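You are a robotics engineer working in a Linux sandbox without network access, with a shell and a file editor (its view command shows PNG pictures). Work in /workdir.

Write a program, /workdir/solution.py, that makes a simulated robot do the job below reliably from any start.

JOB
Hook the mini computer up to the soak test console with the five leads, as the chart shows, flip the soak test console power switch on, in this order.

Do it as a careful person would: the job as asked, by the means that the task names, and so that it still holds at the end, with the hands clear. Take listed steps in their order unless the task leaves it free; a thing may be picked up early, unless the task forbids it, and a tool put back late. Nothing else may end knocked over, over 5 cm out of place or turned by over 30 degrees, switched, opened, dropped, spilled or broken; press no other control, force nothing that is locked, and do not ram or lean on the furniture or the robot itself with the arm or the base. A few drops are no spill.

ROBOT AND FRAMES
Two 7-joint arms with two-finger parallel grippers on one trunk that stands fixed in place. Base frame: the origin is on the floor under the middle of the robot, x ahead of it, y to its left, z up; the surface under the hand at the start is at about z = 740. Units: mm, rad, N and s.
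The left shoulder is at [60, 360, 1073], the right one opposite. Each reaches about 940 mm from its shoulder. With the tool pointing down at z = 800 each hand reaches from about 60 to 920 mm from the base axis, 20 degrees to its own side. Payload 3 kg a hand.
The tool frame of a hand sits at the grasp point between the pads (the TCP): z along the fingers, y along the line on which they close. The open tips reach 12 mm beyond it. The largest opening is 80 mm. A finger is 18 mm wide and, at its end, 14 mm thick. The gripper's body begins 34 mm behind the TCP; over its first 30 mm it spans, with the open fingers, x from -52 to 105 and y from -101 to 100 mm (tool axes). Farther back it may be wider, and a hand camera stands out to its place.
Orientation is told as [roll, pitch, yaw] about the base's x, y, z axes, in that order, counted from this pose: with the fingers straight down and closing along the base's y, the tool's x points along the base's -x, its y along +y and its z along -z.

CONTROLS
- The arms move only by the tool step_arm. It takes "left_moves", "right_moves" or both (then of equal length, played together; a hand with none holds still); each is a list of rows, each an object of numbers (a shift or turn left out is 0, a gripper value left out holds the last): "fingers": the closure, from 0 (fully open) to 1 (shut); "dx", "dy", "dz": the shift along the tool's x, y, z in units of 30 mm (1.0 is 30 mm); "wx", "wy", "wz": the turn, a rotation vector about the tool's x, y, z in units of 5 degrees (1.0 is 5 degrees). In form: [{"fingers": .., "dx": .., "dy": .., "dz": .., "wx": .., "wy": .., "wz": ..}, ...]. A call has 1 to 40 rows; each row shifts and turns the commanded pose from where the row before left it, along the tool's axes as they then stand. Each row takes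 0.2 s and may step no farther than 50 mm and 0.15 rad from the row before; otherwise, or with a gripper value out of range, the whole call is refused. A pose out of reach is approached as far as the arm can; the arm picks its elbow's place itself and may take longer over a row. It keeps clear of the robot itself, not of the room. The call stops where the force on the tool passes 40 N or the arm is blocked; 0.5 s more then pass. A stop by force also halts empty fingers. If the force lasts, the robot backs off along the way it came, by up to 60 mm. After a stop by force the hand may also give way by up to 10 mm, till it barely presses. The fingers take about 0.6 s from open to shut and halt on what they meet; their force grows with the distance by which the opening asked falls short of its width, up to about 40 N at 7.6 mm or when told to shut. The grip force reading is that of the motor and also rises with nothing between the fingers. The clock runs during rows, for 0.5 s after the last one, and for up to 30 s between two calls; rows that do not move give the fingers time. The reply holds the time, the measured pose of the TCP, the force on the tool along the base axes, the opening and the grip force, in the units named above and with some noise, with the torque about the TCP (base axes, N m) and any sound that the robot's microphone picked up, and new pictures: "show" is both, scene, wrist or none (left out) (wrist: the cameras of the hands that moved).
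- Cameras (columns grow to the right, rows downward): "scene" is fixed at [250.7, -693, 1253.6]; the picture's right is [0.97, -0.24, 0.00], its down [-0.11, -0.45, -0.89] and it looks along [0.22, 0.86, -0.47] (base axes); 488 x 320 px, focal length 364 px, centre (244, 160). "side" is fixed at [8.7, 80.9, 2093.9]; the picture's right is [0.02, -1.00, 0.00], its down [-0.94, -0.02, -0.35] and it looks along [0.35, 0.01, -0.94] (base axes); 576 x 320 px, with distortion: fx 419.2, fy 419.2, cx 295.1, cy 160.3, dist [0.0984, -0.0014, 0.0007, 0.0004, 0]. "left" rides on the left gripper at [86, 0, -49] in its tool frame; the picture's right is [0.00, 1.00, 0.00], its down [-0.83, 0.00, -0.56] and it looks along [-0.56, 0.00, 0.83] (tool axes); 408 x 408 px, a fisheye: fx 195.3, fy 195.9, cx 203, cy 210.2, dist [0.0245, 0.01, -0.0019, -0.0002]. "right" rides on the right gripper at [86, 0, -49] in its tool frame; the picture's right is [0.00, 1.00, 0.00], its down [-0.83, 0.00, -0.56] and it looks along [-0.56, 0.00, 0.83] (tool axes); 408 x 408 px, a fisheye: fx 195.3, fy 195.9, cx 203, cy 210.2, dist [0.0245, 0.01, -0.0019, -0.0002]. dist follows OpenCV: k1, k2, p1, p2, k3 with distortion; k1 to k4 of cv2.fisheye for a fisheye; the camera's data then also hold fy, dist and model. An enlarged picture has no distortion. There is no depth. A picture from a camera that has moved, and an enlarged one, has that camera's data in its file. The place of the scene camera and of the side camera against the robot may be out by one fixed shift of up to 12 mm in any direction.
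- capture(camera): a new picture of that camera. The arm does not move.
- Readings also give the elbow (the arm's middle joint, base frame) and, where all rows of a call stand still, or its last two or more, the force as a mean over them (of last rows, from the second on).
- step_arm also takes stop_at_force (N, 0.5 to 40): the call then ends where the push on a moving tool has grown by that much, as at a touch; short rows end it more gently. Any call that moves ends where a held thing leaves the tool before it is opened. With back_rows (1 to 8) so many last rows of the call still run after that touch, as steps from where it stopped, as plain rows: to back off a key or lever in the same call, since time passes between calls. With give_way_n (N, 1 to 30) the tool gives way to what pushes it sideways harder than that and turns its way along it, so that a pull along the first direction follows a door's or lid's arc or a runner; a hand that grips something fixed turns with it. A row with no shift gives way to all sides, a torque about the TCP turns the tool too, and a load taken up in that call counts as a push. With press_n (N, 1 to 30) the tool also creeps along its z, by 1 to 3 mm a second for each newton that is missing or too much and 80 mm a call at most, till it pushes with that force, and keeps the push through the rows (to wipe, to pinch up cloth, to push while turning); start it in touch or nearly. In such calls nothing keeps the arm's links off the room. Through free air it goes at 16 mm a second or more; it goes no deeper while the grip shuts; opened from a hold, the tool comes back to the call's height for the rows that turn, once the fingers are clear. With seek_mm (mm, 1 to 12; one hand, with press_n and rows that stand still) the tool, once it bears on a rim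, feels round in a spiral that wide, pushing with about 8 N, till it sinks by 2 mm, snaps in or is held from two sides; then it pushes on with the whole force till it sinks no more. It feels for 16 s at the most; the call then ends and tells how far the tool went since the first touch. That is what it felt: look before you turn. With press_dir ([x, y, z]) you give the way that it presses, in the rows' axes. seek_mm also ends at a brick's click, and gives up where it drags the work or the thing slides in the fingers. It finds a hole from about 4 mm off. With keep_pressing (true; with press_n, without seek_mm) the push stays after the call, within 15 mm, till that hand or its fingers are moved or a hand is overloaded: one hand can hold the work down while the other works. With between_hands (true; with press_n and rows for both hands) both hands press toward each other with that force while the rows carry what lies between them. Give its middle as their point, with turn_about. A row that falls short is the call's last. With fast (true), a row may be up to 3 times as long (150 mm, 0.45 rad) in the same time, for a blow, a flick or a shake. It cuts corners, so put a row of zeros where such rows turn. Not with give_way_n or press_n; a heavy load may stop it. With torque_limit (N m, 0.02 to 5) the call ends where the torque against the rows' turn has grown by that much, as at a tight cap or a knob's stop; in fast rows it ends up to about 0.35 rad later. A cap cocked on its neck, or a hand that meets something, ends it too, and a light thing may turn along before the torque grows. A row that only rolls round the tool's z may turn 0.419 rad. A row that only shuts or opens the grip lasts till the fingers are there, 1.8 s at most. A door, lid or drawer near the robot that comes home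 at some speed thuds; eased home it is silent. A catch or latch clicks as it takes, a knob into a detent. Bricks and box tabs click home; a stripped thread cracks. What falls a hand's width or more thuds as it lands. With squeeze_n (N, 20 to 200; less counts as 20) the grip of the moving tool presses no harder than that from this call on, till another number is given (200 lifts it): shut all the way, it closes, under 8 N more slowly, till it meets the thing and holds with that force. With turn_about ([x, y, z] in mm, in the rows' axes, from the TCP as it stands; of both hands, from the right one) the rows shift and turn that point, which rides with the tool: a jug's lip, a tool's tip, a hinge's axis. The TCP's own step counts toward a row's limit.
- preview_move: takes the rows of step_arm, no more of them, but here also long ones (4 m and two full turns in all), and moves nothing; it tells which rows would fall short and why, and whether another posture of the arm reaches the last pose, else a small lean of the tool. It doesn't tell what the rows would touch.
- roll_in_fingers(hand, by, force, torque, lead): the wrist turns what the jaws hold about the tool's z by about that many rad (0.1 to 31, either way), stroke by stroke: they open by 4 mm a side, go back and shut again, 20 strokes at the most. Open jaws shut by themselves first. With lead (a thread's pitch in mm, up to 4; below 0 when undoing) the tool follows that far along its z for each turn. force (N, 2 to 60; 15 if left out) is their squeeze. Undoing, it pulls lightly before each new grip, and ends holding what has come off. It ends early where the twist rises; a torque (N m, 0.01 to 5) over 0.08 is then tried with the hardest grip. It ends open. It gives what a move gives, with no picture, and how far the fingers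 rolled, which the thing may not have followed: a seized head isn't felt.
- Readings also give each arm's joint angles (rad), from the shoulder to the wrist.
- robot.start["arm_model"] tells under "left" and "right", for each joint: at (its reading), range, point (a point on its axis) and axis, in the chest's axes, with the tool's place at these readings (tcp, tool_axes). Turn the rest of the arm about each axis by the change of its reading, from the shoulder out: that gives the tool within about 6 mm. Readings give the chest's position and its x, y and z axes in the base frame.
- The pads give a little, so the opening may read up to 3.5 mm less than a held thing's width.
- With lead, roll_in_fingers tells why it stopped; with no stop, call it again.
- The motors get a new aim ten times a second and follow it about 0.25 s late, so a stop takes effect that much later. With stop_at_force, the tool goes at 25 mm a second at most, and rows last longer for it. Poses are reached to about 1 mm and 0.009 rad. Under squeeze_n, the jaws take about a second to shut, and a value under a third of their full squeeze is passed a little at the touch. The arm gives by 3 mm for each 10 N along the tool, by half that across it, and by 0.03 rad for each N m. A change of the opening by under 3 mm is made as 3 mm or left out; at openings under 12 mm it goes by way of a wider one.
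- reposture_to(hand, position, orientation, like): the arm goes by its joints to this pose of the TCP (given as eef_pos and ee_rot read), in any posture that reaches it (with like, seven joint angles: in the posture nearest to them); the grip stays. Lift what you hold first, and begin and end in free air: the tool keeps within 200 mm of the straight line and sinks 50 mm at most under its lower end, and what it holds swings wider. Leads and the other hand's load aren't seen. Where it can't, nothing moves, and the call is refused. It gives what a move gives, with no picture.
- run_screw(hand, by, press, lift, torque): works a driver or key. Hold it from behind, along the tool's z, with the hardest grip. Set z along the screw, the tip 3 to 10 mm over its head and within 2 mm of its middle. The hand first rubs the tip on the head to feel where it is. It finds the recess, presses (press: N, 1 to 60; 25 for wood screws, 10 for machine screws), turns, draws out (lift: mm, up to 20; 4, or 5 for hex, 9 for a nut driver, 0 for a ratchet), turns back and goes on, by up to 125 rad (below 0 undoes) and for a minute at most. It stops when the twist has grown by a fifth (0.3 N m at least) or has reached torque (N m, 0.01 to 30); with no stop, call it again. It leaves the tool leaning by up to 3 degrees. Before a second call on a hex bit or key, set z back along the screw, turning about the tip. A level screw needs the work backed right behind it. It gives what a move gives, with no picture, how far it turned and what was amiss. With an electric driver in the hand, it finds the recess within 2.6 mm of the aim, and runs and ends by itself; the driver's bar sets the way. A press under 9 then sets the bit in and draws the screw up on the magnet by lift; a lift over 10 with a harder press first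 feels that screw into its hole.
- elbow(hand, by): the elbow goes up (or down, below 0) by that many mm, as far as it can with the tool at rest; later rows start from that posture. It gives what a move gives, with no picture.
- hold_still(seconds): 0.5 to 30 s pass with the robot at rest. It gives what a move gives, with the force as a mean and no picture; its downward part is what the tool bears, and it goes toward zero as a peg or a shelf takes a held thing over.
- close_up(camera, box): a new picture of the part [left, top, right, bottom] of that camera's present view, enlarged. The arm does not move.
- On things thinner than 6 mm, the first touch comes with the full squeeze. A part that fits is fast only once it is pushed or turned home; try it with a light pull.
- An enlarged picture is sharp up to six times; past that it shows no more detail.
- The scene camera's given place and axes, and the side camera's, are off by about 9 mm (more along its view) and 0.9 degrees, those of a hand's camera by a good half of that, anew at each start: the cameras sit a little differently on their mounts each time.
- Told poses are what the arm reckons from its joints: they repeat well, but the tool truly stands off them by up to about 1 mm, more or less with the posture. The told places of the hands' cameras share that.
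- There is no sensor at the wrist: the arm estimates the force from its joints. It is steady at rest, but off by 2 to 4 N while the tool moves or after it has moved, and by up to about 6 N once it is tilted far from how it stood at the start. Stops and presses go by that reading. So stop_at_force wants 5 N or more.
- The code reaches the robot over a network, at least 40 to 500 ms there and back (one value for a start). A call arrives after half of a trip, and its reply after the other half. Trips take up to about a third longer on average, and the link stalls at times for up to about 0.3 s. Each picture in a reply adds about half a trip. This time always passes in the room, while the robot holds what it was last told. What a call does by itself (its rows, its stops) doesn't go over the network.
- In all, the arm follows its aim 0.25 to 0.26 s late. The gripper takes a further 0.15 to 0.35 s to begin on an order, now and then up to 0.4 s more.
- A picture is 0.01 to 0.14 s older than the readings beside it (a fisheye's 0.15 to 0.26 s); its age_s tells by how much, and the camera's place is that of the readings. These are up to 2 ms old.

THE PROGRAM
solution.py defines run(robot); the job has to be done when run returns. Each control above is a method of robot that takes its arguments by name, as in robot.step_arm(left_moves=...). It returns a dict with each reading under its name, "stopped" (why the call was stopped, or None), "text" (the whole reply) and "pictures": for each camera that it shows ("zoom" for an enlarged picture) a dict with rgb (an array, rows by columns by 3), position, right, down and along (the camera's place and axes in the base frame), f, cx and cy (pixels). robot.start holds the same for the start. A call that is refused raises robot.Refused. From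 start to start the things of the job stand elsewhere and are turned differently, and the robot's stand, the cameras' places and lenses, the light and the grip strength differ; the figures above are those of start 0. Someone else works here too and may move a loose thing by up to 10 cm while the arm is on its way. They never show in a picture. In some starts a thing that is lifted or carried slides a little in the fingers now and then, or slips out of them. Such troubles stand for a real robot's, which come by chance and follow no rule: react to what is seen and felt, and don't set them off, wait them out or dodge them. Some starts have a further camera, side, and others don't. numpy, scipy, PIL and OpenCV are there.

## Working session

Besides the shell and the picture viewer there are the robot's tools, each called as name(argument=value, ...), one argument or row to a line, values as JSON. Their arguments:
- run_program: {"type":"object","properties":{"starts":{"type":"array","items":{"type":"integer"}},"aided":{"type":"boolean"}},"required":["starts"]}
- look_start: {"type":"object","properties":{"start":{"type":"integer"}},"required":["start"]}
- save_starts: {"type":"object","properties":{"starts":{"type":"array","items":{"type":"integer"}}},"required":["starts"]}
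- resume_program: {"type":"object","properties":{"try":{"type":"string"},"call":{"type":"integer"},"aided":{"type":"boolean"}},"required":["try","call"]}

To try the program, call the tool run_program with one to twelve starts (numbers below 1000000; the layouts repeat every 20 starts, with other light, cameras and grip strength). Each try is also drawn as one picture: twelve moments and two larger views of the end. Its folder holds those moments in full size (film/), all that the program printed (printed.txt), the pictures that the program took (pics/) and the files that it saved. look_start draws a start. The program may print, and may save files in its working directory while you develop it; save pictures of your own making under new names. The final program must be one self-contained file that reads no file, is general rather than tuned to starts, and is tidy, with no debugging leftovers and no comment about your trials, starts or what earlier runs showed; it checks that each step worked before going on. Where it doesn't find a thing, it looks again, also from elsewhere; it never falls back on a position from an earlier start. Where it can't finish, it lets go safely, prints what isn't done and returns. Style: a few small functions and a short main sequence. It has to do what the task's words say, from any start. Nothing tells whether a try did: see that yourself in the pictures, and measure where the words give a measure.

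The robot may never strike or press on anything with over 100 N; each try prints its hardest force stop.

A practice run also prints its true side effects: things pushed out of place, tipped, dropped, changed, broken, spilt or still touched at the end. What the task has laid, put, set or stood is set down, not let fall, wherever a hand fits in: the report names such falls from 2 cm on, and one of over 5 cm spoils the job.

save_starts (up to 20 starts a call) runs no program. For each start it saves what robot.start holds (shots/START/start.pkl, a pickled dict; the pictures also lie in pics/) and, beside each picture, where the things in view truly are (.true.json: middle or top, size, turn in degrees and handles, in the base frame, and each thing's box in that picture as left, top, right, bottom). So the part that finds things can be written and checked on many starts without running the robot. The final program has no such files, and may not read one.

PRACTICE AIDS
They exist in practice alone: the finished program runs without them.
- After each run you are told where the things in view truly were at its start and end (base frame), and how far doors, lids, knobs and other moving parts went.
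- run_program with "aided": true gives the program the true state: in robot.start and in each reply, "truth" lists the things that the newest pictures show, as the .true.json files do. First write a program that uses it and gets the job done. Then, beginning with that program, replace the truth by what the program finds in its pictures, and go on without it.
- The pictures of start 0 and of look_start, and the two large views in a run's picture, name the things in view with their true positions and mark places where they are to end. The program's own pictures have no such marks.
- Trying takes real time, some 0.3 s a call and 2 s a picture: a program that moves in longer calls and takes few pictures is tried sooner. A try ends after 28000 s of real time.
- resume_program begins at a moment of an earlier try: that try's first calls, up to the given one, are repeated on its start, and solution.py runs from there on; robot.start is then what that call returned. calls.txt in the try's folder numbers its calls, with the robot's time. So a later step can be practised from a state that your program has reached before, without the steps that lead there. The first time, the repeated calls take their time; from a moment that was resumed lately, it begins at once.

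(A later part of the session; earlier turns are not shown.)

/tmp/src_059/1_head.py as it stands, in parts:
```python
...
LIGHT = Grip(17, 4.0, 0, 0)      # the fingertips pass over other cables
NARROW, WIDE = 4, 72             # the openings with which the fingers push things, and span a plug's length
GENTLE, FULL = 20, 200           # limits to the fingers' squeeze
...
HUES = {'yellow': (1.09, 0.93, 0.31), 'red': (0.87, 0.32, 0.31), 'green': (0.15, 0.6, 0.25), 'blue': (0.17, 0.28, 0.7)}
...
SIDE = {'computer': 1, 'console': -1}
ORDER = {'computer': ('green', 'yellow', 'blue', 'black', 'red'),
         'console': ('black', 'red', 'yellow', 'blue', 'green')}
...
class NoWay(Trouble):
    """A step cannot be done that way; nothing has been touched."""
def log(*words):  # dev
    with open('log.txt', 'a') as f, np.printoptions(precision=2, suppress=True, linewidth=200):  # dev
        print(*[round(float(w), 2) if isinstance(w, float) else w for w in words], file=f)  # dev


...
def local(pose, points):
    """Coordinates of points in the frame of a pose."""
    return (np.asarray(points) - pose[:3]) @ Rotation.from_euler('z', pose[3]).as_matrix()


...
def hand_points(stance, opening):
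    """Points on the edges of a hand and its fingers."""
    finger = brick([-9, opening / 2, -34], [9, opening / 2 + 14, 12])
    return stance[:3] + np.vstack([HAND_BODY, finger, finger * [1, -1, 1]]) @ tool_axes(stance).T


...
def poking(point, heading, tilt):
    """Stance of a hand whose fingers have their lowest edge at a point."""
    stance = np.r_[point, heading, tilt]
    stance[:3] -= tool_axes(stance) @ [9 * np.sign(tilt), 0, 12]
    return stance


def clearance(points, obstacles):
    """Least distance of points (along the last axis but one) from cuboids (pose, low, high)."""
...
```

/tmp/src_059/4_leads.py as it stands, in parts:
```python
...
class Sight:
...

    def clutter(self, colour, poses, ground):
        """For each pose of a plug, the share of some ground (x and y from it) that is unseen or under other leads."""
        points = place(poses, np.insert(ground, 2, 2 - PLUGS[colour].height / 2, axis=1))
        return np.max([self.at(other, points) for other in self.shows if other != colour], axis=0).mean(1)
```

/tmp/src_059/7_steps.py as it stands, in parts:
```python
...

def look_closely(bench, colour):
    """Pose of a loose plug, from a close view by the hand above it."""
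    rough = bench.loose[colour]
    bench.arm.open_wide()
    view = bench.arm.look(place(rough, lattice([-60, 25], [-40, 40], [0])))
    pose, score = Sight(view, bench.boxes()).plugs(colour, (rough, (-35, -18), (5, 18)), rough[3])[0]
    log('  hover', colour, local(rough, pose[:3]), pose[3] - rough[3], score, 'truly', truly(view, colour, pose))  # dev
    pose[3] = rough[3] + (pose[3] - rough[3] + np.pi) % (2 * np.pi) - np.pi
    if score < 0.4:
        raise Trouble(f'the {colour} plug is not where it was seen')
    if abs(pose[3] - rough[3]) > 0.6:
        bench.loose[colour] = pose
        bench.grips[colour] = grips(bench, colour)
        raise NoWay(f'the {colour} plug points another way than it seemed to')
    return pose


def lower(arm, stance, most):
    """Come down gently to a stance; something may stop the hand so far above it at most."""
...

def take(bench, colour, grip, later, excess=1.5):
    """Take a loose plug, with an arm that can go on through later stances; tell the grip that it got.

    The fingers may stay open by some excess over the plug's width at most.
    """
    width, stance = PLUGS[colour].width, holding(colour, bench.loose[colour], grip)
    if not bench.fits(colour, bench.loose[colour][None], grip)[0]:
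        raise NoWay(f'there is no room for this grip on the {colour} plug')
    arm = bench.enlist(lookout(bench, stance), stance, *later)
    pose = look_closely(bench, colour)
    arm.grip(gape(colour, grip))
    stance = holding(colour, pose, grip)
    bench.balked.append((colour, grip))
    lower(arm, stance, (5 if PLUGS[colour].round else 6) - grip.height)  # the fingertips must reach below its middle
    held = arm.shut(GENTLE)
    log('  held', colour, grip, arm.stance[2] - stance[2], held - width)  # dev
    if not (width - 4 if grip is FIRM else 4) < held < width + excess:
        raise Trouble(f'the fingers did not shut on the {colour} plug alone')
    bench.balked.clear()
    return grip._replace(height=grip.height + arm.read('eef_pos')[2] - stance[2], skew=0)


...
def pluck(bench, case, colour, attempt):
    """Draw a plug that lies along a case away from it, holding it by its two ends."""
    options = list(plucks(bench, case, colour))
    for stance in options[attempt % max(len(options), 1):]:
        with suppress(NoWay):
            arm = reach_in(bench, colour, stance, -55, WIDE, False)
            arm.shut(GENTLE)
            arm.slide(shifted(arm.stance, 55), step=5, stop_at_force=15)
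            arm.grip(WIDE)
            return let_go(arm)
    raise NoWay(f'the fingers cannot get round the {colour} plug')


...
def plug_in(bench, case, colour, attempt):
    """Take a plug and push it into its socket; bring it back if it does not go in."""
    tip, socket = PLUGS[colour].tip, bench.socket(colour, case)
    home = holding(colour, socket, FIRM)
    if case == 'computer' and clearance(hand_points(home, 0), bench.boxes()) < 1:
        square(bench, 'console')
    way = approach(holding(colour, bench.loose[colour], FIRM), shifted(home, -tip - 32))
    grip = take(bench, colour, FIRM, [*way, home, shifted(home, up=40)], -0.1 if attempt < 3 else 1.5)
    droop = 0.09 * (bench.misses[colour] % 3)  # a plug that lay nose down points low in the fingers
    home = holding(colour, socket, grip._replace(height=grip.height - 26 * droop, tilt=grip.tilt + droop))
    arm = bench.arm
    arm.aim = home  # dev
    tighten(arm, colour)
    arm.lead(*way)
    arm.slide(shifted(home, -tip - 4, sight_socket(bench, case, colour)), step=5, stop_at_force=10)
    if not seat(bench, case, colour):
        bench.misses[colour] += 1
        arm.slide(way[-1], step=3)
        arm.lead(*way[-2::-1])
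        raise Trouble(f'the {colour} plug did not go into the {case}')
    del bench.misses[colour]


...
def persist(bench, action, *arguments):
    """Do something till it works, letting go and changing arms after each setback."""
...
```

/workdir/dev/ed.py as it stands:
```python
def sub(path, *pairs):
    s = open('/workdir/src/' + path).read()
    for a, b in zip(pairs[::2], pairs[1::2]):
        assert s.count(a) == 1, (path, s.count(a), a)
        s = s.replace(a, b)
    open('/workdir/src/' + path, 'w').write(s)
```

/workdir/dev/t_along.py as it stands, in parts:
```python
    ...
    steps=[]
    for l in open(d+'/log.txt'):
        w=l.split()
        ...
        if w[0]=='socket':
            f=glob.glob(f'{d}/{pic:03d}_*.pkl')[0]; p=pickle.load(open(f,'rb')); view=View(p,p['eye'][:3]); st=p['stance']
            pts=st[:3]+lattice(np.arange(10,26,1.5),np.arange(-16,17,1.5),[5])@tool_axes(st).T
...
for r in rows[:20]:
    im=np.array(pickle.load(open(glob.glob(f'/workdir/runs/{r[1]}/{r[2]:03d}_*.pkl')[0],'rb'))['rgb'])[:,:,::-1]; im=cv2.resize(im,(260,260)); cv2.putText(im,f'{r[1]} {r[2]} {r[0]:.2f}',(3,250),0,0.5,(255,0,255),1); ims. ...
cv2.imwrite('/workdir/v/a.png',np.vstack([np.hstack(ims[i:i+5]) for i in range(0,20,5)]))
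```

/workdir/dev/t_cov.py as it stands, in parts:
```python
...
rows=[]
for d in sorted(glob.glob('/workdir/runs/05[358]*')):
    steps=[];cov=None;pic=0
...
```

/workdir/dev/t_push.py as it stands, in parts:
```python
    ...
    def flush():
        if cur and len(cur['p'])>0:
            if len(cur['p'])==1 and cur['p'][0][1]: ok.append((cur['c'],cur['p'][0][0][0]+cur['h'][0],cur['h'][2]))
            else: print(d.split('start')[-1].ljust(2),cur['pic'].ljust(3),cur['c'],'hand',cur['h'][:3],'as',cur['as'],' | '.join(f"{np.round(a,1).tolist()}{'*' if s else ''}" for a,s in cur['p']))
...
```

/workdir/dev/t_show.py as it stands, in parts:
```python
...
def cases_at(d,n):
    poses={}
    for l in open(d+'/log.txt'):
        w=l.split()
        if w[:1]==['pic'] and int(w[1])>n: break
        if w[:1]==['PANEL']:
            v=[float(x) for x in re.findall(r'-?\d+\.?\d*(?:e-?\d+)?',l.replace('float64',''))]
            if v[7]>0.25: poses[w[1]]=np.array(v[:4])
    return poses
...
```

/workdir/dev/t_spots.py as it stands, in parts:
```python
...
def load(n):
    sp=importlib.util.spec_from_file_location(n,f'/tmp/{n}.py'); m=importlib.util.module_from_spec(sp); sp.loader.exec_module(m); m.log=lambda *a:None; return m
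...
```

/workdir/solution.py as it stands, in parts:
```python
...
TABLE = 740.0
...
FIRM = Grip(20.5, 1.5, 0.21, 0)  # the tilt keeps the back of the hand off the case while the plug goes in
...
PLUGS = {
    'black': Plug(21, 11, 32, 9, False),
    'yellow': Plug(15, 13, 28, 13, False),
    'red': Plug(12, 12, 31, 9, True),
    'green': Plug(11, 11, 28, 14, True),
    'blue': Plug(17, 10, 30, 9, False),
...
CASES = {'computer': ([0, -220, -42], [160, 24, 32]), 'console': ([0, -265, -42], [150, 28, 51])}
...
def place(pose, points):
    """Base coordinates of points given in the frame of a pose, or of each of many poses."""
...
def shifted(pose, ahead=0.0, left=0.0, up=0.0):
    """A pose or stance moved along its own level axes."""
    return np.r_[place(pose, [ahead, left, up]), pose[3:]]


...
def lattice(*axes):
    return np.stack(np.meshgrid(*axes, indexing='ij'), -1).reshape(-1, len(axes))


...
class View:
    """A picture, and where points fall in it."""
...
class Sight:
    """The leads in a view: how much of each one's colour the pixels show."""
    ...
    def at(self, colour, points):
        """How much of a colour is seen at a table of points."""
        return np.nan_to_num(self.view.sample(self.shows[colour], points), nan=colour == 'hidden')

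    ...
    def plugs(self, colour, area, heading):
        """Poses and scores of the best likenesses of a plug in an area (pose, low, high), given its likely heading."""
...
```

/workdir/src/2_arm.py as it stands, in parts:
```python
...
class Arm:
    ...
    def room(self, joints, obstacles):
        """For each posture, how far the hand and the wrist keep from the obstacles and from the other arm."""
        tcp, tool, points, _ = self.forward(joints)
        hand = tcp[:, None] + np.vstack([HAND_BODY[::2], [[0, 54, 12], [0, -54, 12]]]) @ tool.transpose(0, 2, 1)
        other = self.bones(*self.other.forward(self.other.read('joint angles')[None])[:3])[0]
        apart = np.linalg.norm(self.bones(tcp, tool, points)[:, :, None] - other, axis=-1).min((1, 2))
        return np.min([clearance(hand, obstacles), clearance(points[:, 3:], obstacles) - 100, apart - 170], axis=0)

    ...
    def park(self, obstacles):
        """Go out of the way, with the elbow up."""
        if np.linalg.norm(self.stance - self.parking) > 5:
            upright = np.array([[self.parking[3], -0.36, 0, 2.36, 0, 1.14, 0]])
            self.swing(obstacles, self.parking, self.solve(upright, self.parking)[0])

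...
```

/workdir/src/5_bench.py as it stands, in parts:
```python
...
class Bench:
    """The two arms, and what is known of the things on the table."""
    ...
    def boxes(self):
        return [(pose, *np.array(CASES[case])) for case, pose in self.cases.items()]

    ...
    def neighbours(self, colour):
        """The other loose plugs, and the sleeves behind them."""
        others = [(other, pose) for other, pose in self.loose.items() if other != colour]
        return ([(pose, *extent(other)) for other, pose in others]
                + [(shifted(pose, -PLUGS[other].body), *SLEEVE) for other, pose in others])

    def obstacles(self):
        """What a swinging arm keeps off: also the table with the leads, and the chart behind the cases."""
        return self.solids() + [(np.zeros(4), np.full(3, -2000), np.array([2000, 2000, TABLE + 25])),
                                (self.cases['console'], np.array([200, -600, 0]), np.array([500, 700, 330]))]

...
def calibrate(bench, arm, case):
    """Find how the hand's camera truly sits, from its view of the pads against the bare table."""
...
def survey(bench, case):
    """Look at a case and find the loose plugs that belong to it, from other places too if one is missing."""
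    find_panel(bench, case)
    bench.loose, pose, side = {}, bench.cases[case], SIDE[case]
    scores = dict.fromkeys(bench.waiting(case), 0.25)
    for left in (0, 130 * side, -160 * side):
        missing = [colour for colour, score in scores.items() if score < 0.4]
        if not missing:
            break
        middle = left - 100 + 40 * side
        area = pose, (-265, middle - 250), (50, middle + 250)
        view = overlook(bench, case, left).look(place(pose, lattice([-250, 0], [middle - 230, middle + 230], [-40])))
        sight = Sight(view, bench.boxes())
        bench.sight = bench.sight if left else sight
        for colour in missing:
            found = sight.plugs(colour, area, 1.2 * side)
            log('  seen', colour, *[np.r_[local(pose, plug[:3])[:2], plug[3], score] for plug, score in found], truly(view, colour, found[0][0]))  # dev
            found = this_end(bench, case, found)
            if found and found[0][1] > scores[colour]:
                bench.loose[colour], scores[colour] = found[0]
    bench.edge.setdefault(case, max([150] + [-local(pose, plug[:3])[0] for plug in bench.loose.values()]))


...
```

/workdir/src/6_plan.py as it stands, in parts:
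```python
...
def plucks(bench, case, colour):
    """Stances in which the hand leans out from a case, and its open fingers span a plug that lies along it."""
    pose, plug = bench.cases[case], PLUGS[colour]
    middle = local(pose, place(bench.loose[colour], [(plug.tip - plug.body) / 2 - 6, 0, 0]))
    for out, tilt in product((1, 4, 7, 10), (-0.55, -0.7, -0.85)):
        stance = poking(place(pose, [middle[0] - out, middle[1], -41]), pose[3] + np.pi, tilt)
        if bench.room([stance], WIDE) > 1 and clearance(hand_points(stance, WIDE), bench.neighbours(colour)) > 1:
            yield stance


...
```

View /workdir/v/a.png

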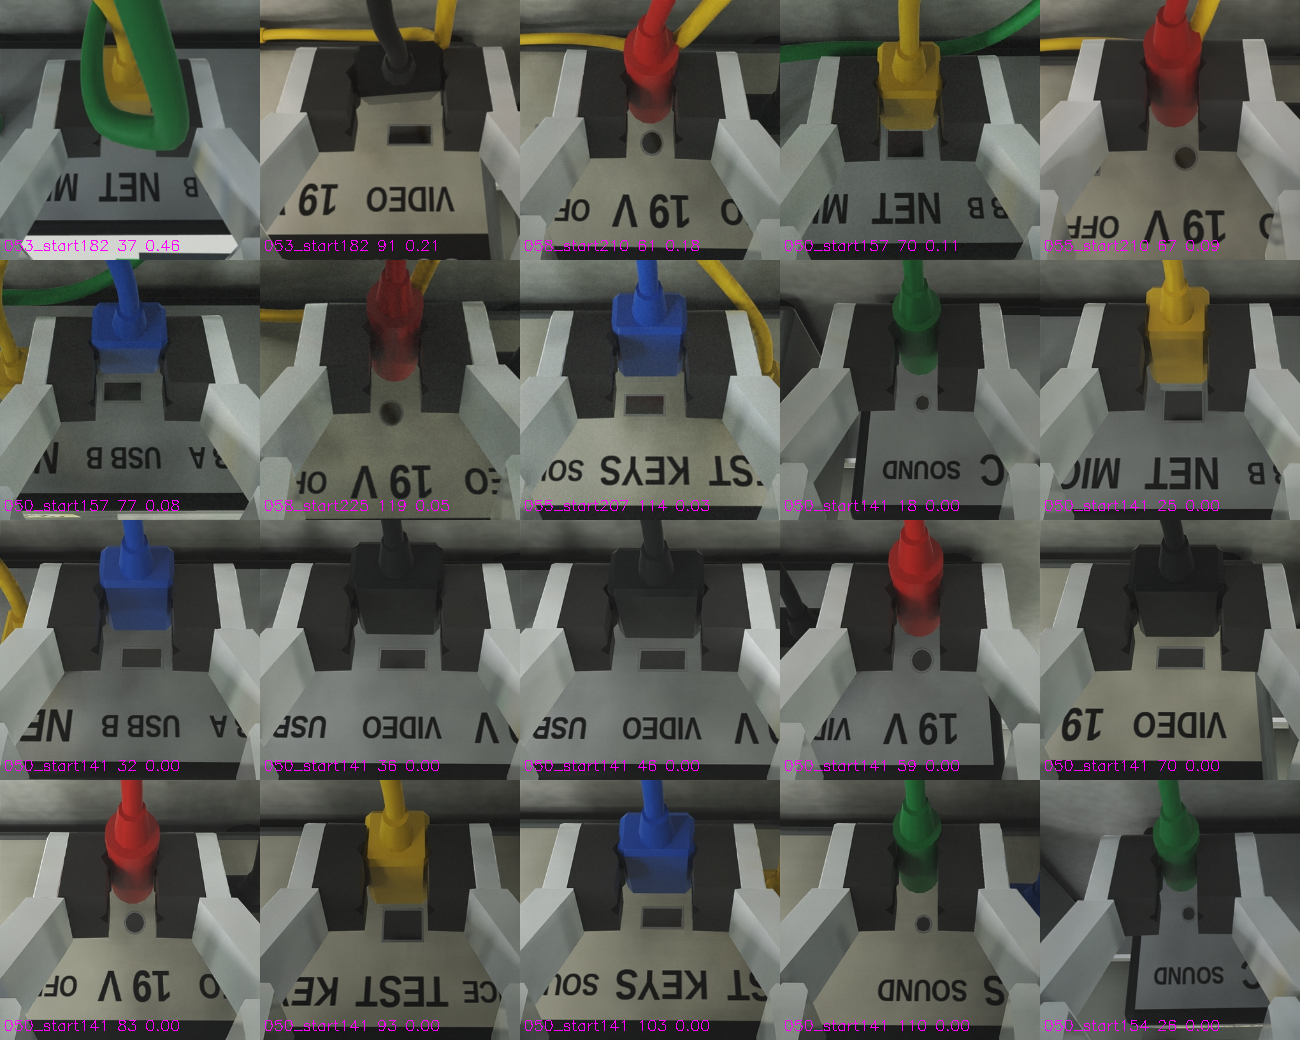

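```bash
cd /workdir; cat > dev/t_flush.py <<'EOF'
import sys,re,glob,pickle; sys.path.insert(0,'/workdir')
from solution import *
def nums(s): return [float(x) for x in re.findall(r'-?\d+\.?\d*(?:e-?\d+)?',s.replace('float64',''))]
rows=[]
for d in sorted(glob.glob('/workdir/runs/05[358]*')):
    steps=[];cases={};seen={}
    for l in open(d+'/log.txt'):
        w=l.split()
        if not w: continue
        if w[0]=='PANEL' and nums(l)[7]>0.35: cases[w[1]]=np.array(nums(l)[:4])
        if w[0]=='STEP': step,colour,case=w[1:4]; steps.append(w[1][0].upper()+w[2][:3])
        if w[0]=='TROUBLE': steps.append('!')
        if w[0]=='pic': pic=int(w[1])
        if w[0]=='hover' and step=='plug_in':
            p=pickle.load(open(glob.glob(f'{d}/{pic:03d}_*.pkl')[0],'rb')); view=View(p,p['eye'][:3]); st=p['stance']
            sight=Sight(view,[(pose,*np.array(CASES[c])) for c,pose in cases.items()])
            rough=shifted(np.r_[st[:2],TABLE+PLUGS[colour].height/2,st[3]],20.5)
            pose,score=sight.plugs(colour,(rough,(-35,-18),(5,18)),rough[3])[0]
            plug=PLUGS[colour]; out={}
            for side in (-1,1):
                g=lattice(np.arange(-9,10,2)-FIRM.back,side*(plug.width/2+np.array([1.5,2.5,3.5])),[3-plug.height/2])
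                for o in PLUGS:
                    if o!=colour: out[o]=max(out.get(o,0),float(sight.at(o,place(pose,g)[None]).mean()))
            b=out.pop('black',0); o=max(out,key=out.get)
            rows.append((out[o],b,d[-12:],pic,colour,case[:4],o,steps,len(steps)-1))
pickle.dump(rows,open('/tmp/flush.pkl','wb'))
print(len(rows))
for r in sorted(rows,key=lambda r:-r[0])[:30]: print(f'{r[0]:.2f} {r[1]:.2f}',*r[2:7],' '.join(r[7][r[8]:r[8]+4]))
print('black',np.round(np.percentile([r[1] for r in rows if r[4]!='black'],[50,75,90,95]),2))
for r in sorted(rows,key=lambda r:-r[1])[:8]: print(f'{r[0]:.2f} {r[1]:.2f}',*r[2:7],' '.join(r[7][r[8]:r[8]+4]))
for r in rows:
    if (r[2],r[3]) in [('053_start182',90),('058_start210',60),('055_start210',66),('058_start225',118)]: print('*',f'{r[0]:.2f}',*r[2:7])
EOF
cd /tmp; time python /workdir/dev/t_flush.py
```

```text
391
0.99 0.00 058_start210 60 red cons yellow Pred Mgre Ryel Pyel
0.96 0.00 055_start192 96 black cons blue Pbla ! Sbla !
0.96 0.00 055_start210 53 black cons yellow Pbla ! Sbla Pbla
0.96 0.00 055_start192 122 black cons blue Pbla ! Sbla !
0.95 0.11 055_start202 81 red cons yellow Pred Myel Syel Pyel
0.94 0.00 055_start192 111 black cons blue Pbla ! Sbla !
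0.91 0.00 055_start192 105 black cons blue Pbla ! Sbla !
0.88 0.00 053_start182 90 black cons yellow Pbla Pbla ! Mbla
0.88 0.08 053_start187 114 green cons yellow Pgre ! Sgre Pgre
0.86 0.00 055_start192 128 black cons blue Pbla ! Sbla !
0.83 0.11 055_start192 183 red cons blue Pred Syel ! Pyel
0.83 0.00 055_start192 90 black cons blue Pbla ! Sbla !
0.80 0.03 055_start210 66 red cons yellow Pred Mgre Ryel Syel
0.76 0.00 058_start210 53 black cons yellow Pbla Sred Pred Mgre
0.68 0.00 055_start192 139 black cons blue Pbla ! Sbla !
0.66 0.07 053_start185 66 red cons yellow Pred Ryel Syel Pyel
0.54 0.05 058_start225 118 red cons yellow Pred Ryel Pyel Ryel
0.53 0.29 053_start187 33 yellow comp green Pyel Sblu Pblu Mred
0.53 0.00 055_start192 157 black cons blue Pbla ! Sbla !
0.45 0.27 053_start182 125 blue cons yellow Pblu Sgre Pgre
0.43 0.18 053_start182 30 yellow comp green Pyel ! Syel Pyel
0.32 0.22 055_start202 27 yellow comp green Pyel Sblu Pblu Mred
0.32 0.00 055_start210 59 black cons blue Pbla Sred Pred Mgre
0.31 0.10 053_start181 45 red comp blue Pred Mbla Myel Sbla
0.13 0.00 055_start218 65 black cons yellow Pbla Sred Pred Syel
0.12 0.36 053_start182 36 yellow comp green Pyel ! Myel Syel
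0.11 0.00 055_start217 62 black cons red Pbla Sred Pred Syel
0.11 0.36 055_start201 39 red comp blue Pred ! Sred Pred
0.06 0.00 058_start222 33 yellow comp green Pyel ! Syel Pyel
0.04 0.00 055_start199 68 black cons red Pbla ! Sbla Mbla
black [0.14 0.27 0.42 0.5 ]
0.00 0.64 053_start199 94 yellow cons red Pyel Pyel Sblu Pblu
0.00 0.62 058_start233 104 blue cons green Pblu Sgre Pgre
0.00 0.59 058_start233 97 yellow cons red Pyel Sblu Pblu Sgre
0.00 0.57 055_start217 86 blue cons green Pblu Sgre Pgre
0.00 0.56 055_start217 76 yellow cons green Pyel Mgre Sblu Pblu
0.00 0.55 058_start233 90 red cons yellow Pred Syel Pyel Sblu
0.00 0.55 058_start233 45 red comp yellow Pred ! Sred Pred
0.00 0.53 058_start199 116 blue cons yellow Pblu Sgre Pgre
* 0.88 053_start182 90 black cons yellow
* 0.80 055_start210 66 red cons yellow
* 0.99 058_start210 60 red cons yellow
* 0.54 058_start225 118 red cons yellow
real	2m5.743s
user	1m51.853s
sys	0m6.507s
```

```bash
cd /workdir; cat > /tmp/e.py <<'EOF'
import sys; sys.path.insert(0,'/workdir/dev')
from ed import sub
sub('1_head.py', "NARROW, WIDE = 4, 72 ", "NARROW, WIDE = 4, 80 ")
sub('4_leads.py', '''    def clutter(self, colour, poses, ground):''',
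'''    def flanked(self, colour, pose):
        """Whether another lead lies so close along a plug that a firm grip would pinch it."""
        plug = PLUGS[colour]
        strip = lattice(np.arange(-9, 10, 2) - FIRM.back, plug.width / 2 + np.arange(1.5, 4), [3 - plug.height / 2])
        return any(self.at(other, place(pose, strip * [1, side, 1])[None]).mean() > 0.4
                   for other in HUES if other != colour for side in (-1, 1))

    def clutter(self, colour, poses, ground):''')
sub('6_plan.py',
'''    """Stances in which the hand leans out from a case, and its open fingers span a plug that lies along it."""
    pose, plug = bench.cases[case], PLUGS[colour]
    middle = local(pose, place(bench.loose[colour], [(plug.tip - plug.body) / 2 - 6, 0, 0]))
    for out, tilt in product((1, 4, 7, 10), (-0.55, -0.7, -0.85)):
        stance = poking(place(pose, [middle[0] - out, middle[1], -41]), pose[3] + np.pi, tilt)
        if bench.room([stance], WIDE) > 1 and clearance(hand_points(stance, WIDE), bench.neighbours(colour)) > 1:
            yield stance
''',
'''    """Stances that span a plug lying along a case with open fingers: first those well clear of the seated plugs."""
    pose = bench.cases[case]
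    middle = local(pose, place(bench.loose[colour], [-PLUGS[colour].body / 2, 0, 0]))
    stances = (poking(place(pose, [middle[0] - out, middle[1] + SIDE[case] * aside, -41]), pose[3] + np.pi, tilt)
               for aside, out, tilt in product((0, 10, 20), (1, 4, 7, 10), (-0.55, -0.7, -0.85)))
    stances = [stance for stance in stances
               if bench.room([stance], WIDE) > 1 and clearance(hand_points(stance, WIDE), bench.neighbours(colour)) > 1]
    return sorted(stances, key=lambda stance: bench.room([shifted(stance, up=-15)], WIDE) < 0)
''')
sub('7_steps.py',
'''def look_closely(bench, colour):
    """Pose of a loose plug, from a close view by the hand above it."""
''','''def look_closely(bench, colour, strict=False):
    """Pose of a loose plug, from a close view by the hand above it; if strict, no other lead may flank it."""
''',
'''    pose, score = Sight(view, bench.boxes()).plugs(colour, (rough, (-35, -18), (5, 18)), rough[3])[0]
''','''    sight = Sight(view, bench.boxes())
    pose, score = sight.plugs(colour, (rough, (-35, -18), (5, 18)), rough[3])[0]
''',
'''        raise NoWay(f'the {colour} plug points another way than it seemed to')
''','''        raise NoWay(f'the {colour} plug points another way than it seemed to')
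    if strict and sight.flanked(colour, pose):
        log('REFUSED flanked')  # dev
        raise NoWay(f'another lead lies along the {colour} plug')
''',
'''def take(bench, colour, grip, later, excess=1.5):
    """Take a loose plug, with an arm that can go on through later stances; tell the grip that it got.

    The fingers may stay open by some excess over the plug's width at most.
    """
''','''def take(bench, colour, grip, later, strict=False):
    """Take a loose plug, with an arm that can go on through later stances; tell the grip that it got.

    If strict, any sign that another cable comes between the fingers ends it.
    """
''',
"    pose = look_closely(bench, colour)\n", "    pose = look_closely(bench, colour, strict)\n",
"< held < width + excess:", "< held < width + (-0.1 if strict else 1.5):",
"-0.1 if attempt < 3 else 1.5)", "strict=attempt < 4)",
"options = list(plucks(bench, case, colour))", "options = plucks(bench, case, colour)")
EOF
python /tmp/e.py; python dev/final.py; python dev/lint.py
cat > dev/resume2.py <<'EOF'
# resume2.py <start> <seated console colours,> <n advances>: resume build without a log of the earlier try
import sys,pickle,numpy as np,subprocess
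S=pickle.load(open(f'/workdir/shots/{sys.argv[1]}/start.pkl','rb'))
conv=lambda v: v.tolist() if isinstance(v,np.ndarray) else {k:conv(x) for k,x in v.items()} if isinstance(v,dict) else v
base={'arm_model':conv(S['arm_model']),'chest position':conv(np.array(S['chest position']))}
lens={s:{k:conv(v) for k,v in S['pictures'][s].items() if k!='rgb'} for s in ('left','right')}
open('/tmp/main_resume.py','w').write(f'''
def run(robot):
    robot.start = dict(robot.hold_still(seconds=0.5), **{base!r})
    robot.start['pictures'] = {{s: dict(v, rgb=np.zeros((408, 408, 3), np.uint8)) for s, v in {lens!r}.items()}}
    bench = Bench(robot)
    bench.cases = {{'computer': np.array({sys.argv[4]}), 'console': np.array({sys.argv[5]})}}
    bench.seated = {{(c, 'computer') for c in PLUGS}} | {{(c, 'console') for c in {sys.argv[2].split(',')!r}}}
    try:
        for arm in bench.arms:
            arm.park(bench.obstacles())
        for arm, case in zip(bench.arms, ORDER):
            calibrate(bench, arm, case)
        tried = Counter()
        for _ in range({sys.argv[3]}):
            if not persist(bench, advance, 'console', tried):
                break
    except Exception:
        import traceback
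        log('TROUBLE CRASH', traceback.format_exc())
        print('CRASH')
    log('END', bench.arm.reply['time'])
''')
subprocess.run(['bash','/workdir/dev/build.sh','/tmp/main_resume.py'])
EOF
```

```text
1433 lines
unused run
unused local shove {'case', 'attempt'}
```

save_starts(
  starts=[310],
)

```text
shots/310: start.pkl, pics/000_scene.true.json, pics/000_right.true.json, pics/000_left.true.json, pics/000_side.true.json
```

```bash
cd /workdir; python dev/resume2.py 310 black,red 9 "[500,377.5,782,0.]" "[499.5,81,782,0.]"
```

```text
(no output)
```

resume_program(
  try="059_start310",
  call=648,
  aided=true,
)

```text
start 310: the program ran to its end; ended at 1966 s after 472 calls; force stops 8, the hardest at 43 N; side effects: none; picture: runs/061_start310/film.png
truly, at the start (base frame, mm): red power lead middle [358.0, 123.0, 745.0]; red power plug middle [349.0, 358.0, 746.0], turned 1.0 degrees; red power plug middle [393.0, -110.0, 747.0], turned -163.0 degrees; black video lead middle [437.0, 174.0, 742.0]; black video plug middle [438.0, 413.0, 745.0], turned 0.0 degrees; black video plug middle [436.0, -64.0, 745.0], turned 180.0 degrees; blue usb lead middle [288.0, 33.0, 742.0]; blue usb plug middle [272.0, 270.0, 745.0], turned 4.0 degrees; blue usb plug middle [303.0, -204.0, 745.0], turned -176.0 degrees; yellow network lead middle [377.0, 25.0, 743.0]; yellow network plug middle [390.0, 259.0, 746.0], turned 1.0 degrees; yellow network plug middle [366.0, -212.0, 746.0], turned 179.0 degrees; green sound lead middle [350.0, 181.0, 743.0]; green sound plug middle [398.0, 411.0, 745.0], turned -8.0 degrees; green sound plug middle [315.0, -49.0, 745.0], turned -179.0 degrees; soak test console power switch middle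 [505.0, -116.0, 839.0], turned to -0.0 degrees (shut 0.0, open 26.0)
truly, at the end (base frame, mm): red power lead middle [398.0, 194.0, 763.0]; red power plug middle [483.0, 377.0, 782.0], turned -88.0 degrees; red power plug middle [483.0, 44.0, 781.0], turned 83.0 degrees; black video lead middle [379.0, 213.0, 756.0]; black video plug middle [482.0, 344.0, 781.0], turned -90.0 degrees; black video plug middle [482.0, 81.0, 781.0], turned -90.0 degrees; blue usb lead middle [336.0, 131.0, 750.0]; blue usb plug middle [483.0, 274.0, 782.0], turned -88.0 degrees; blue usb plug middle [303.0, -93.0, 745.0], turned -179.0 degrees; yellow network lead middle [401.0, 82.0, 756.0]; yellow network plug middle [486.0, 241.0, 782.0], turned -89.0 degrees; yellow network plug middle [385.0, -114.0, 749.0], turned -168.0 degrees; green sound lead middle [372.0, 80.0, 754.0]; green sound plug middle [486.0, 182.0, 782.0], turned -90.0 degrees; green sound plug middle [347.0, -130.0, 746.0], turned 167.0 degrees; soak test console power switch middle [533.0, -124.0, 839.0], turned to -0.0 degrees (shut 0.0, open 26.0)
truly, parts that move: soak test console power switch turns from 0 (shut) to 26 (open) degrees: -0 at the start, -0 to -0 on the way, -0 at the end
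```

```bash
cd /workdir; python dev/sm.py 061 0; grep "STEP\|TROUBLE\|seen yellow\|reach\|  held\|pic.*hover\|hover y" runs/061_start310/log.txt | sed 's/  */ /g; s/\(seen yellow \[[^]]*\]\).*\(\[[^]]*\]\)$/\1 \2/; s/Grip(.*)//' | cut -c1-100 | grep -v "^ pic" | head -90
```

```text
061_start310 |Ryel Pyel Myel Pyel Myel Pyel ~ ! Pyel ~ ! Syel Syel Syel ! Syel Pyel ~ ! Syel Pyel ~ ! Syel Pyel ~ ! Syel END 1965.4 
 seen yellow [ -9.52 -156.17 -1.76 0.61] [-10.04 9.75 0.5 1.27]
STEP rake yellow console 0 1124.4
STEP pluck yellow console 0 1124.4
 reach [481.04 -72.02 755.68 3.13 -0.85] -55 False 2.11
 hover yellow [-0.63 -0.61 0. ] -0.05 0.86 truly [-9.88 9.91 0.5 1.32]
 seen yellow [ -66.54 -163.66 -2.26 0.62] [-1.69 6.19 0.5 0.62]
STEP move yellow console 0 1167.7
 hover yellow [ 1.16 -1.38 0. ] 0.0 0.83 truly [-2.83 7.58 0.5 0.61]
 held yellow  0.0 -2.4
 seen yellow [-115.96 -191.15 -2.36 0.63] [-0.29 -1.31 1.5 -0.03]
STEP plug_in yellow console 0 1213.6
STEP move yellow console 1 1213.6
 hover yellow [ 1.33 -2.08 0. ] -0.09 0.79 truly [-1.68 0.62 1.5 0.06]
 held yellow  0.0 -2.6
 seen yellow [-129.36 -206.79 -2.23 0.62] [-0.48 -0.15 2.5 0.05]
STEP plug_in yellow console 1 1259.7
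 hover yellow [ 4.7 -0.7 0. ] -0.06 0.75 truly [-5.2 0.27 2.5 0.1 ]
 held yellow  0.0 -2.4
TROUBLE the yellow plug did not go into the console
 seen yellow [-119.93 -200.28 -1.73 0.7 ] [-0.7 -0. 3.5 0.02]
STEP plug_in yellow console 2 1369.8
 hover yellow [ 2.94 -2.44 0. ] -0.19 0.61 truly [-4.03 1.72 3.5 0.21]
 held yellow  0.0 -2.4
TROUBLE the yellow plug did not go into the console
 seen yellow [-110.54 -186.73 -1.31 0.72] [-1.47 1.01 3.5 0. ]
STEP stage yellow console 0 1465.1
 hover yellow [ 2.19 -1.27 0. ] -0.15 0.77 truly [-3.96 1.72 3.5 0.15]
 held yellow  0.0 1.2
 seen yellow [-115.69 -200.81 -1.39 0.7 ] [-1.67 0.46 3.5 -0. ]
STEP stage yellow console 1 1494.5
 hover yellow [ 2.03 -1.92 0. ] -0.17 0.74 truly [-4.04 1.74 3.5 0.16]
 held yellow  0.0 -2.4
 seen yellow [-114.81 -203.6 -1.37 0.69] [-2.64 0.94 3.5 0.01]
STEP stage yellow console 2 1523.8
 hover yellow [ 1.16 -1.04 0. ] -0.13 0.72 truly [-4.03 1.48 3.5 0.14]
 held yellow  0.0 1.7
TROUBLE the fingers did not shut on the yellow plug alone
 seen yellow [-119.45 -205.36 -1.51 0.69] [-1.09 1.49 3.5 0.01]
STEP stage yellow console 3 1556.5
 hover yellow [ 0.94 -0.74 0. ] -0.13 0.75 truly [-2.31 1.94 3.5 0.14]
 held yellow  0.0 -2.4
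 seen yellow [-118.43 -212.29 -1.45 0.69] [-0.76 1.15 3.5 0.01]
STEP plug_in yellow console 3 1585.5
 hover yellow [ 3.07 -1.32 0. ] -0.15 0.7 truly [-4.16 1.87 3.5 0.16]
 held yellow  0.0 -2.4
TROUBLE the yellow plug did not go into the console
 seen yellow [-112.39 -194.67 -1.19 0.73] [-1.65 1.49 3.5 0.02]
STEP stage yellow console 4 1687.5
 hover yellow [ 2.07 -0.22 0. ] -0.07 0.82 truly [-3.83 1.44 3.5 0.1 ]
 held yellow  0.0 -2.4
 seen yellow [-111.63 -205.27 -1.28 0.72] [-2.21 0.66 2.5 -0.02]
STEP plug_in yellow console 4 1717.4
 hover yellow [ 2.7 -1.59 0. ] -0.13 0.78 truly [-5.16 1.6 2.5 0.11]
 held yellow  0.0 -2.4
TROUBLE the yellow plug did not go into the console
 seen yellow [-109.52 -191.87 -1.14 0.7 ] [-0.83 1.65 2.5 0.01]
STEP stage yellow console 5 1816.7
 hover yellow [ 3.18 -0.63 0. ] -0.12 0.8 truly [-4.24 1.81 2.5 0.12]
 held yellow  0.0 -2.6
 seen yellow [-112.98 -209.44 -1.39 0.69] [-1.13 0.57 2.5 -0. ]
STEP plug_in yellow console 5 1846.7
 hover yellow [ 3.17 -1.12 0. ] -0.13 0.73 truly [-4.49 1.11 2.5 0.13]
 held yellow  0.0 -2.4
TROUBLE the yellow plug did not go into the console
 seen yellow [-110.32 -194.3 -1.16 0.72] [-1.33 1.28 2.5 -0.01]
STEP stage yellow console 6 1941.6
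 hover yellow [ 1.97 -0.69 0. ] -0.11 0.83 truly [-3.5 1.6 2.5 0.1]
 held yellow  0.0 -2.6
```

```bash
cd /workdir; ls; wc -l src/*.py /tmp/solution_059.py; diff -r src /tmp/src_059 | head -150
```

```text
dev
pics
runs
shots
solution.py
src
start0
v
   170 src/1_head.py
   249 src/2_arm.py
   170 src/3_see.py
   100 src/4_leads.py
   193 src/5_bench.py
   230 src/6_plan.py
   352 src/7_steps.py
    23 src/9_main.py
  1422 /tmp/solution_059.py
  2909 total
diff -r src/1_head.py /tmp/src_059/1_head.py
30c30
< NARROW, WIDE = 4, 80             # the openings with which the fingers push things, and span a plug's length
---
> NARROW, WIDE = 4, 72             # the openings with which the fingers push things, and span a plug's length
diff -r src/4_leads.py /tmp/src_059/4_leads.py
88,94d87
<     def flanked(self, colour, pose):
<         """Whether another lead lies so close along a plug that a firm grip would pinch it."""
<         plug = PLUGS[colour]
<         strip = lattice(np.arange(-9, 10, 2) - FIRM.back, plug.width / 2 + np.arange(1.5, 4), [3 - plug.height / 2])
<         return any(self.at(other, place(pose, strip * [1, side, 1])[None]).mean() > 0.4
<                    for other in HUES if other != colour for side in (-1, 1))
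< 
diff -r src/6_plan.py /tmp/src_059/6_plan.py
176,183c176,182
<     """Stances that span a plug lying along a case with open fingers: first those well clear of the seated plugs."""
<     pose = bench.cases[case]
<     middle = local(pose, place(bench.loose[colour], [-PLUGS[colour].body / 2, 0, 0]))
<     stances = (poking(place(pose, [middle[0] - out, middle[1] + SIDE[case] * aside, -41]), pose[3] + np.pi, tilt)
<                for aside, out, tilt in product((0, 10, 20), (1, 4, 7, 10), (-0.55, -0.7, -0.85)))
<     stances = [stance for stance in stances
<                if bench.room([stance], WIDE) > 1 and clearance(hand_points(stance, WIDE), bench.neighbours(colour)) > 1]
<     return sorted(stances, key=lambda stance: bench.room([shifted(stance, up=-15)], WIDE) < 0)
---
>     """Stances in which the hand leans out from a case, and its open fingers span a plug that lies along it."""
>     pose, plug = bench.cases[case], PLUGS[colour]
>     middle = local(pose, place(bench.loose[colour], [(plug.tip - plug.body) / 2 - 6, 0, 0]))
>     for out, tilt in product((1, 4, 7, 10), (-0.55, -0.7, -0.85)):
>         stance = poking(place(pose, [middle[0] - out, middle[1], -41]), pose[3] + np.pi, tilt)
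>         if bench.room([stance], WIDE) > 1 and clearance(hand_points(stance, WIDE), bench.neighbours(colour)) > 1:
>             yield stance
diff -r src/7_steps.py /tmp/src_059/7_steps.py
36,37c36,37
< def look_closely(bench, colour, strict=False):
<     """Pose of a loose plug, from a close view by the hand above it; if strict, no other lead may flank it."""
---
> def look_closely(bench, colour):
>     """Pose of a loose plug, from a close view by the hand above it."""
41,42c41
<     sight = Sight(view, bench.boxes())
<     pose, score = sight.plugs(colour, (rough, (-35, -18), (5, 18)), rough[3])[0]
---
>     pose, score = Sight(view, bench.boxes()).plugs(colour, (rough, (-35, -18), (5, 18)), rough[3])[0]
51,53d49
<     if strict and sight.flanked(colour, pose):
<         log('REFUSED flanked')  # dev
<         raise NoWay(f'another lead lies along the {colour} plug')
65c61
< def take(bench, colour, grip, later, strict=False):
---
> def take(bench, colour, grip, later, excess=1.5):
68c64
<     If strict, any sign that another cable comes between the fingers ends it.
---
>     The fingers may stay open by some excess over the plug's width at most.
74c70
<     pose = look_closely(bench, colour, strict)
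---
>     pose = look_closely(bench, colour)
81c77
<     if not (width - 4 if grip is FIRM else 4) < held < width + (-0.1 if strict else 1.5):
---
>     if not (width - 4 if grip is FIRM else 4) < held < width + excess:
169c165
<     options = plucks(bench, case, colour)
---
>     options = list(plucks(bench, case, colour))
242c238
<     grip = take(bench, colour, FIRM, [*way, home, shifted(home, up=40)], strict=attempt < 4)
---
>     grip = take(bench, colour, FIRM, [*way, home, shifted(home, up=40)], -0.1 if attempt < 3 else 1.5)
```

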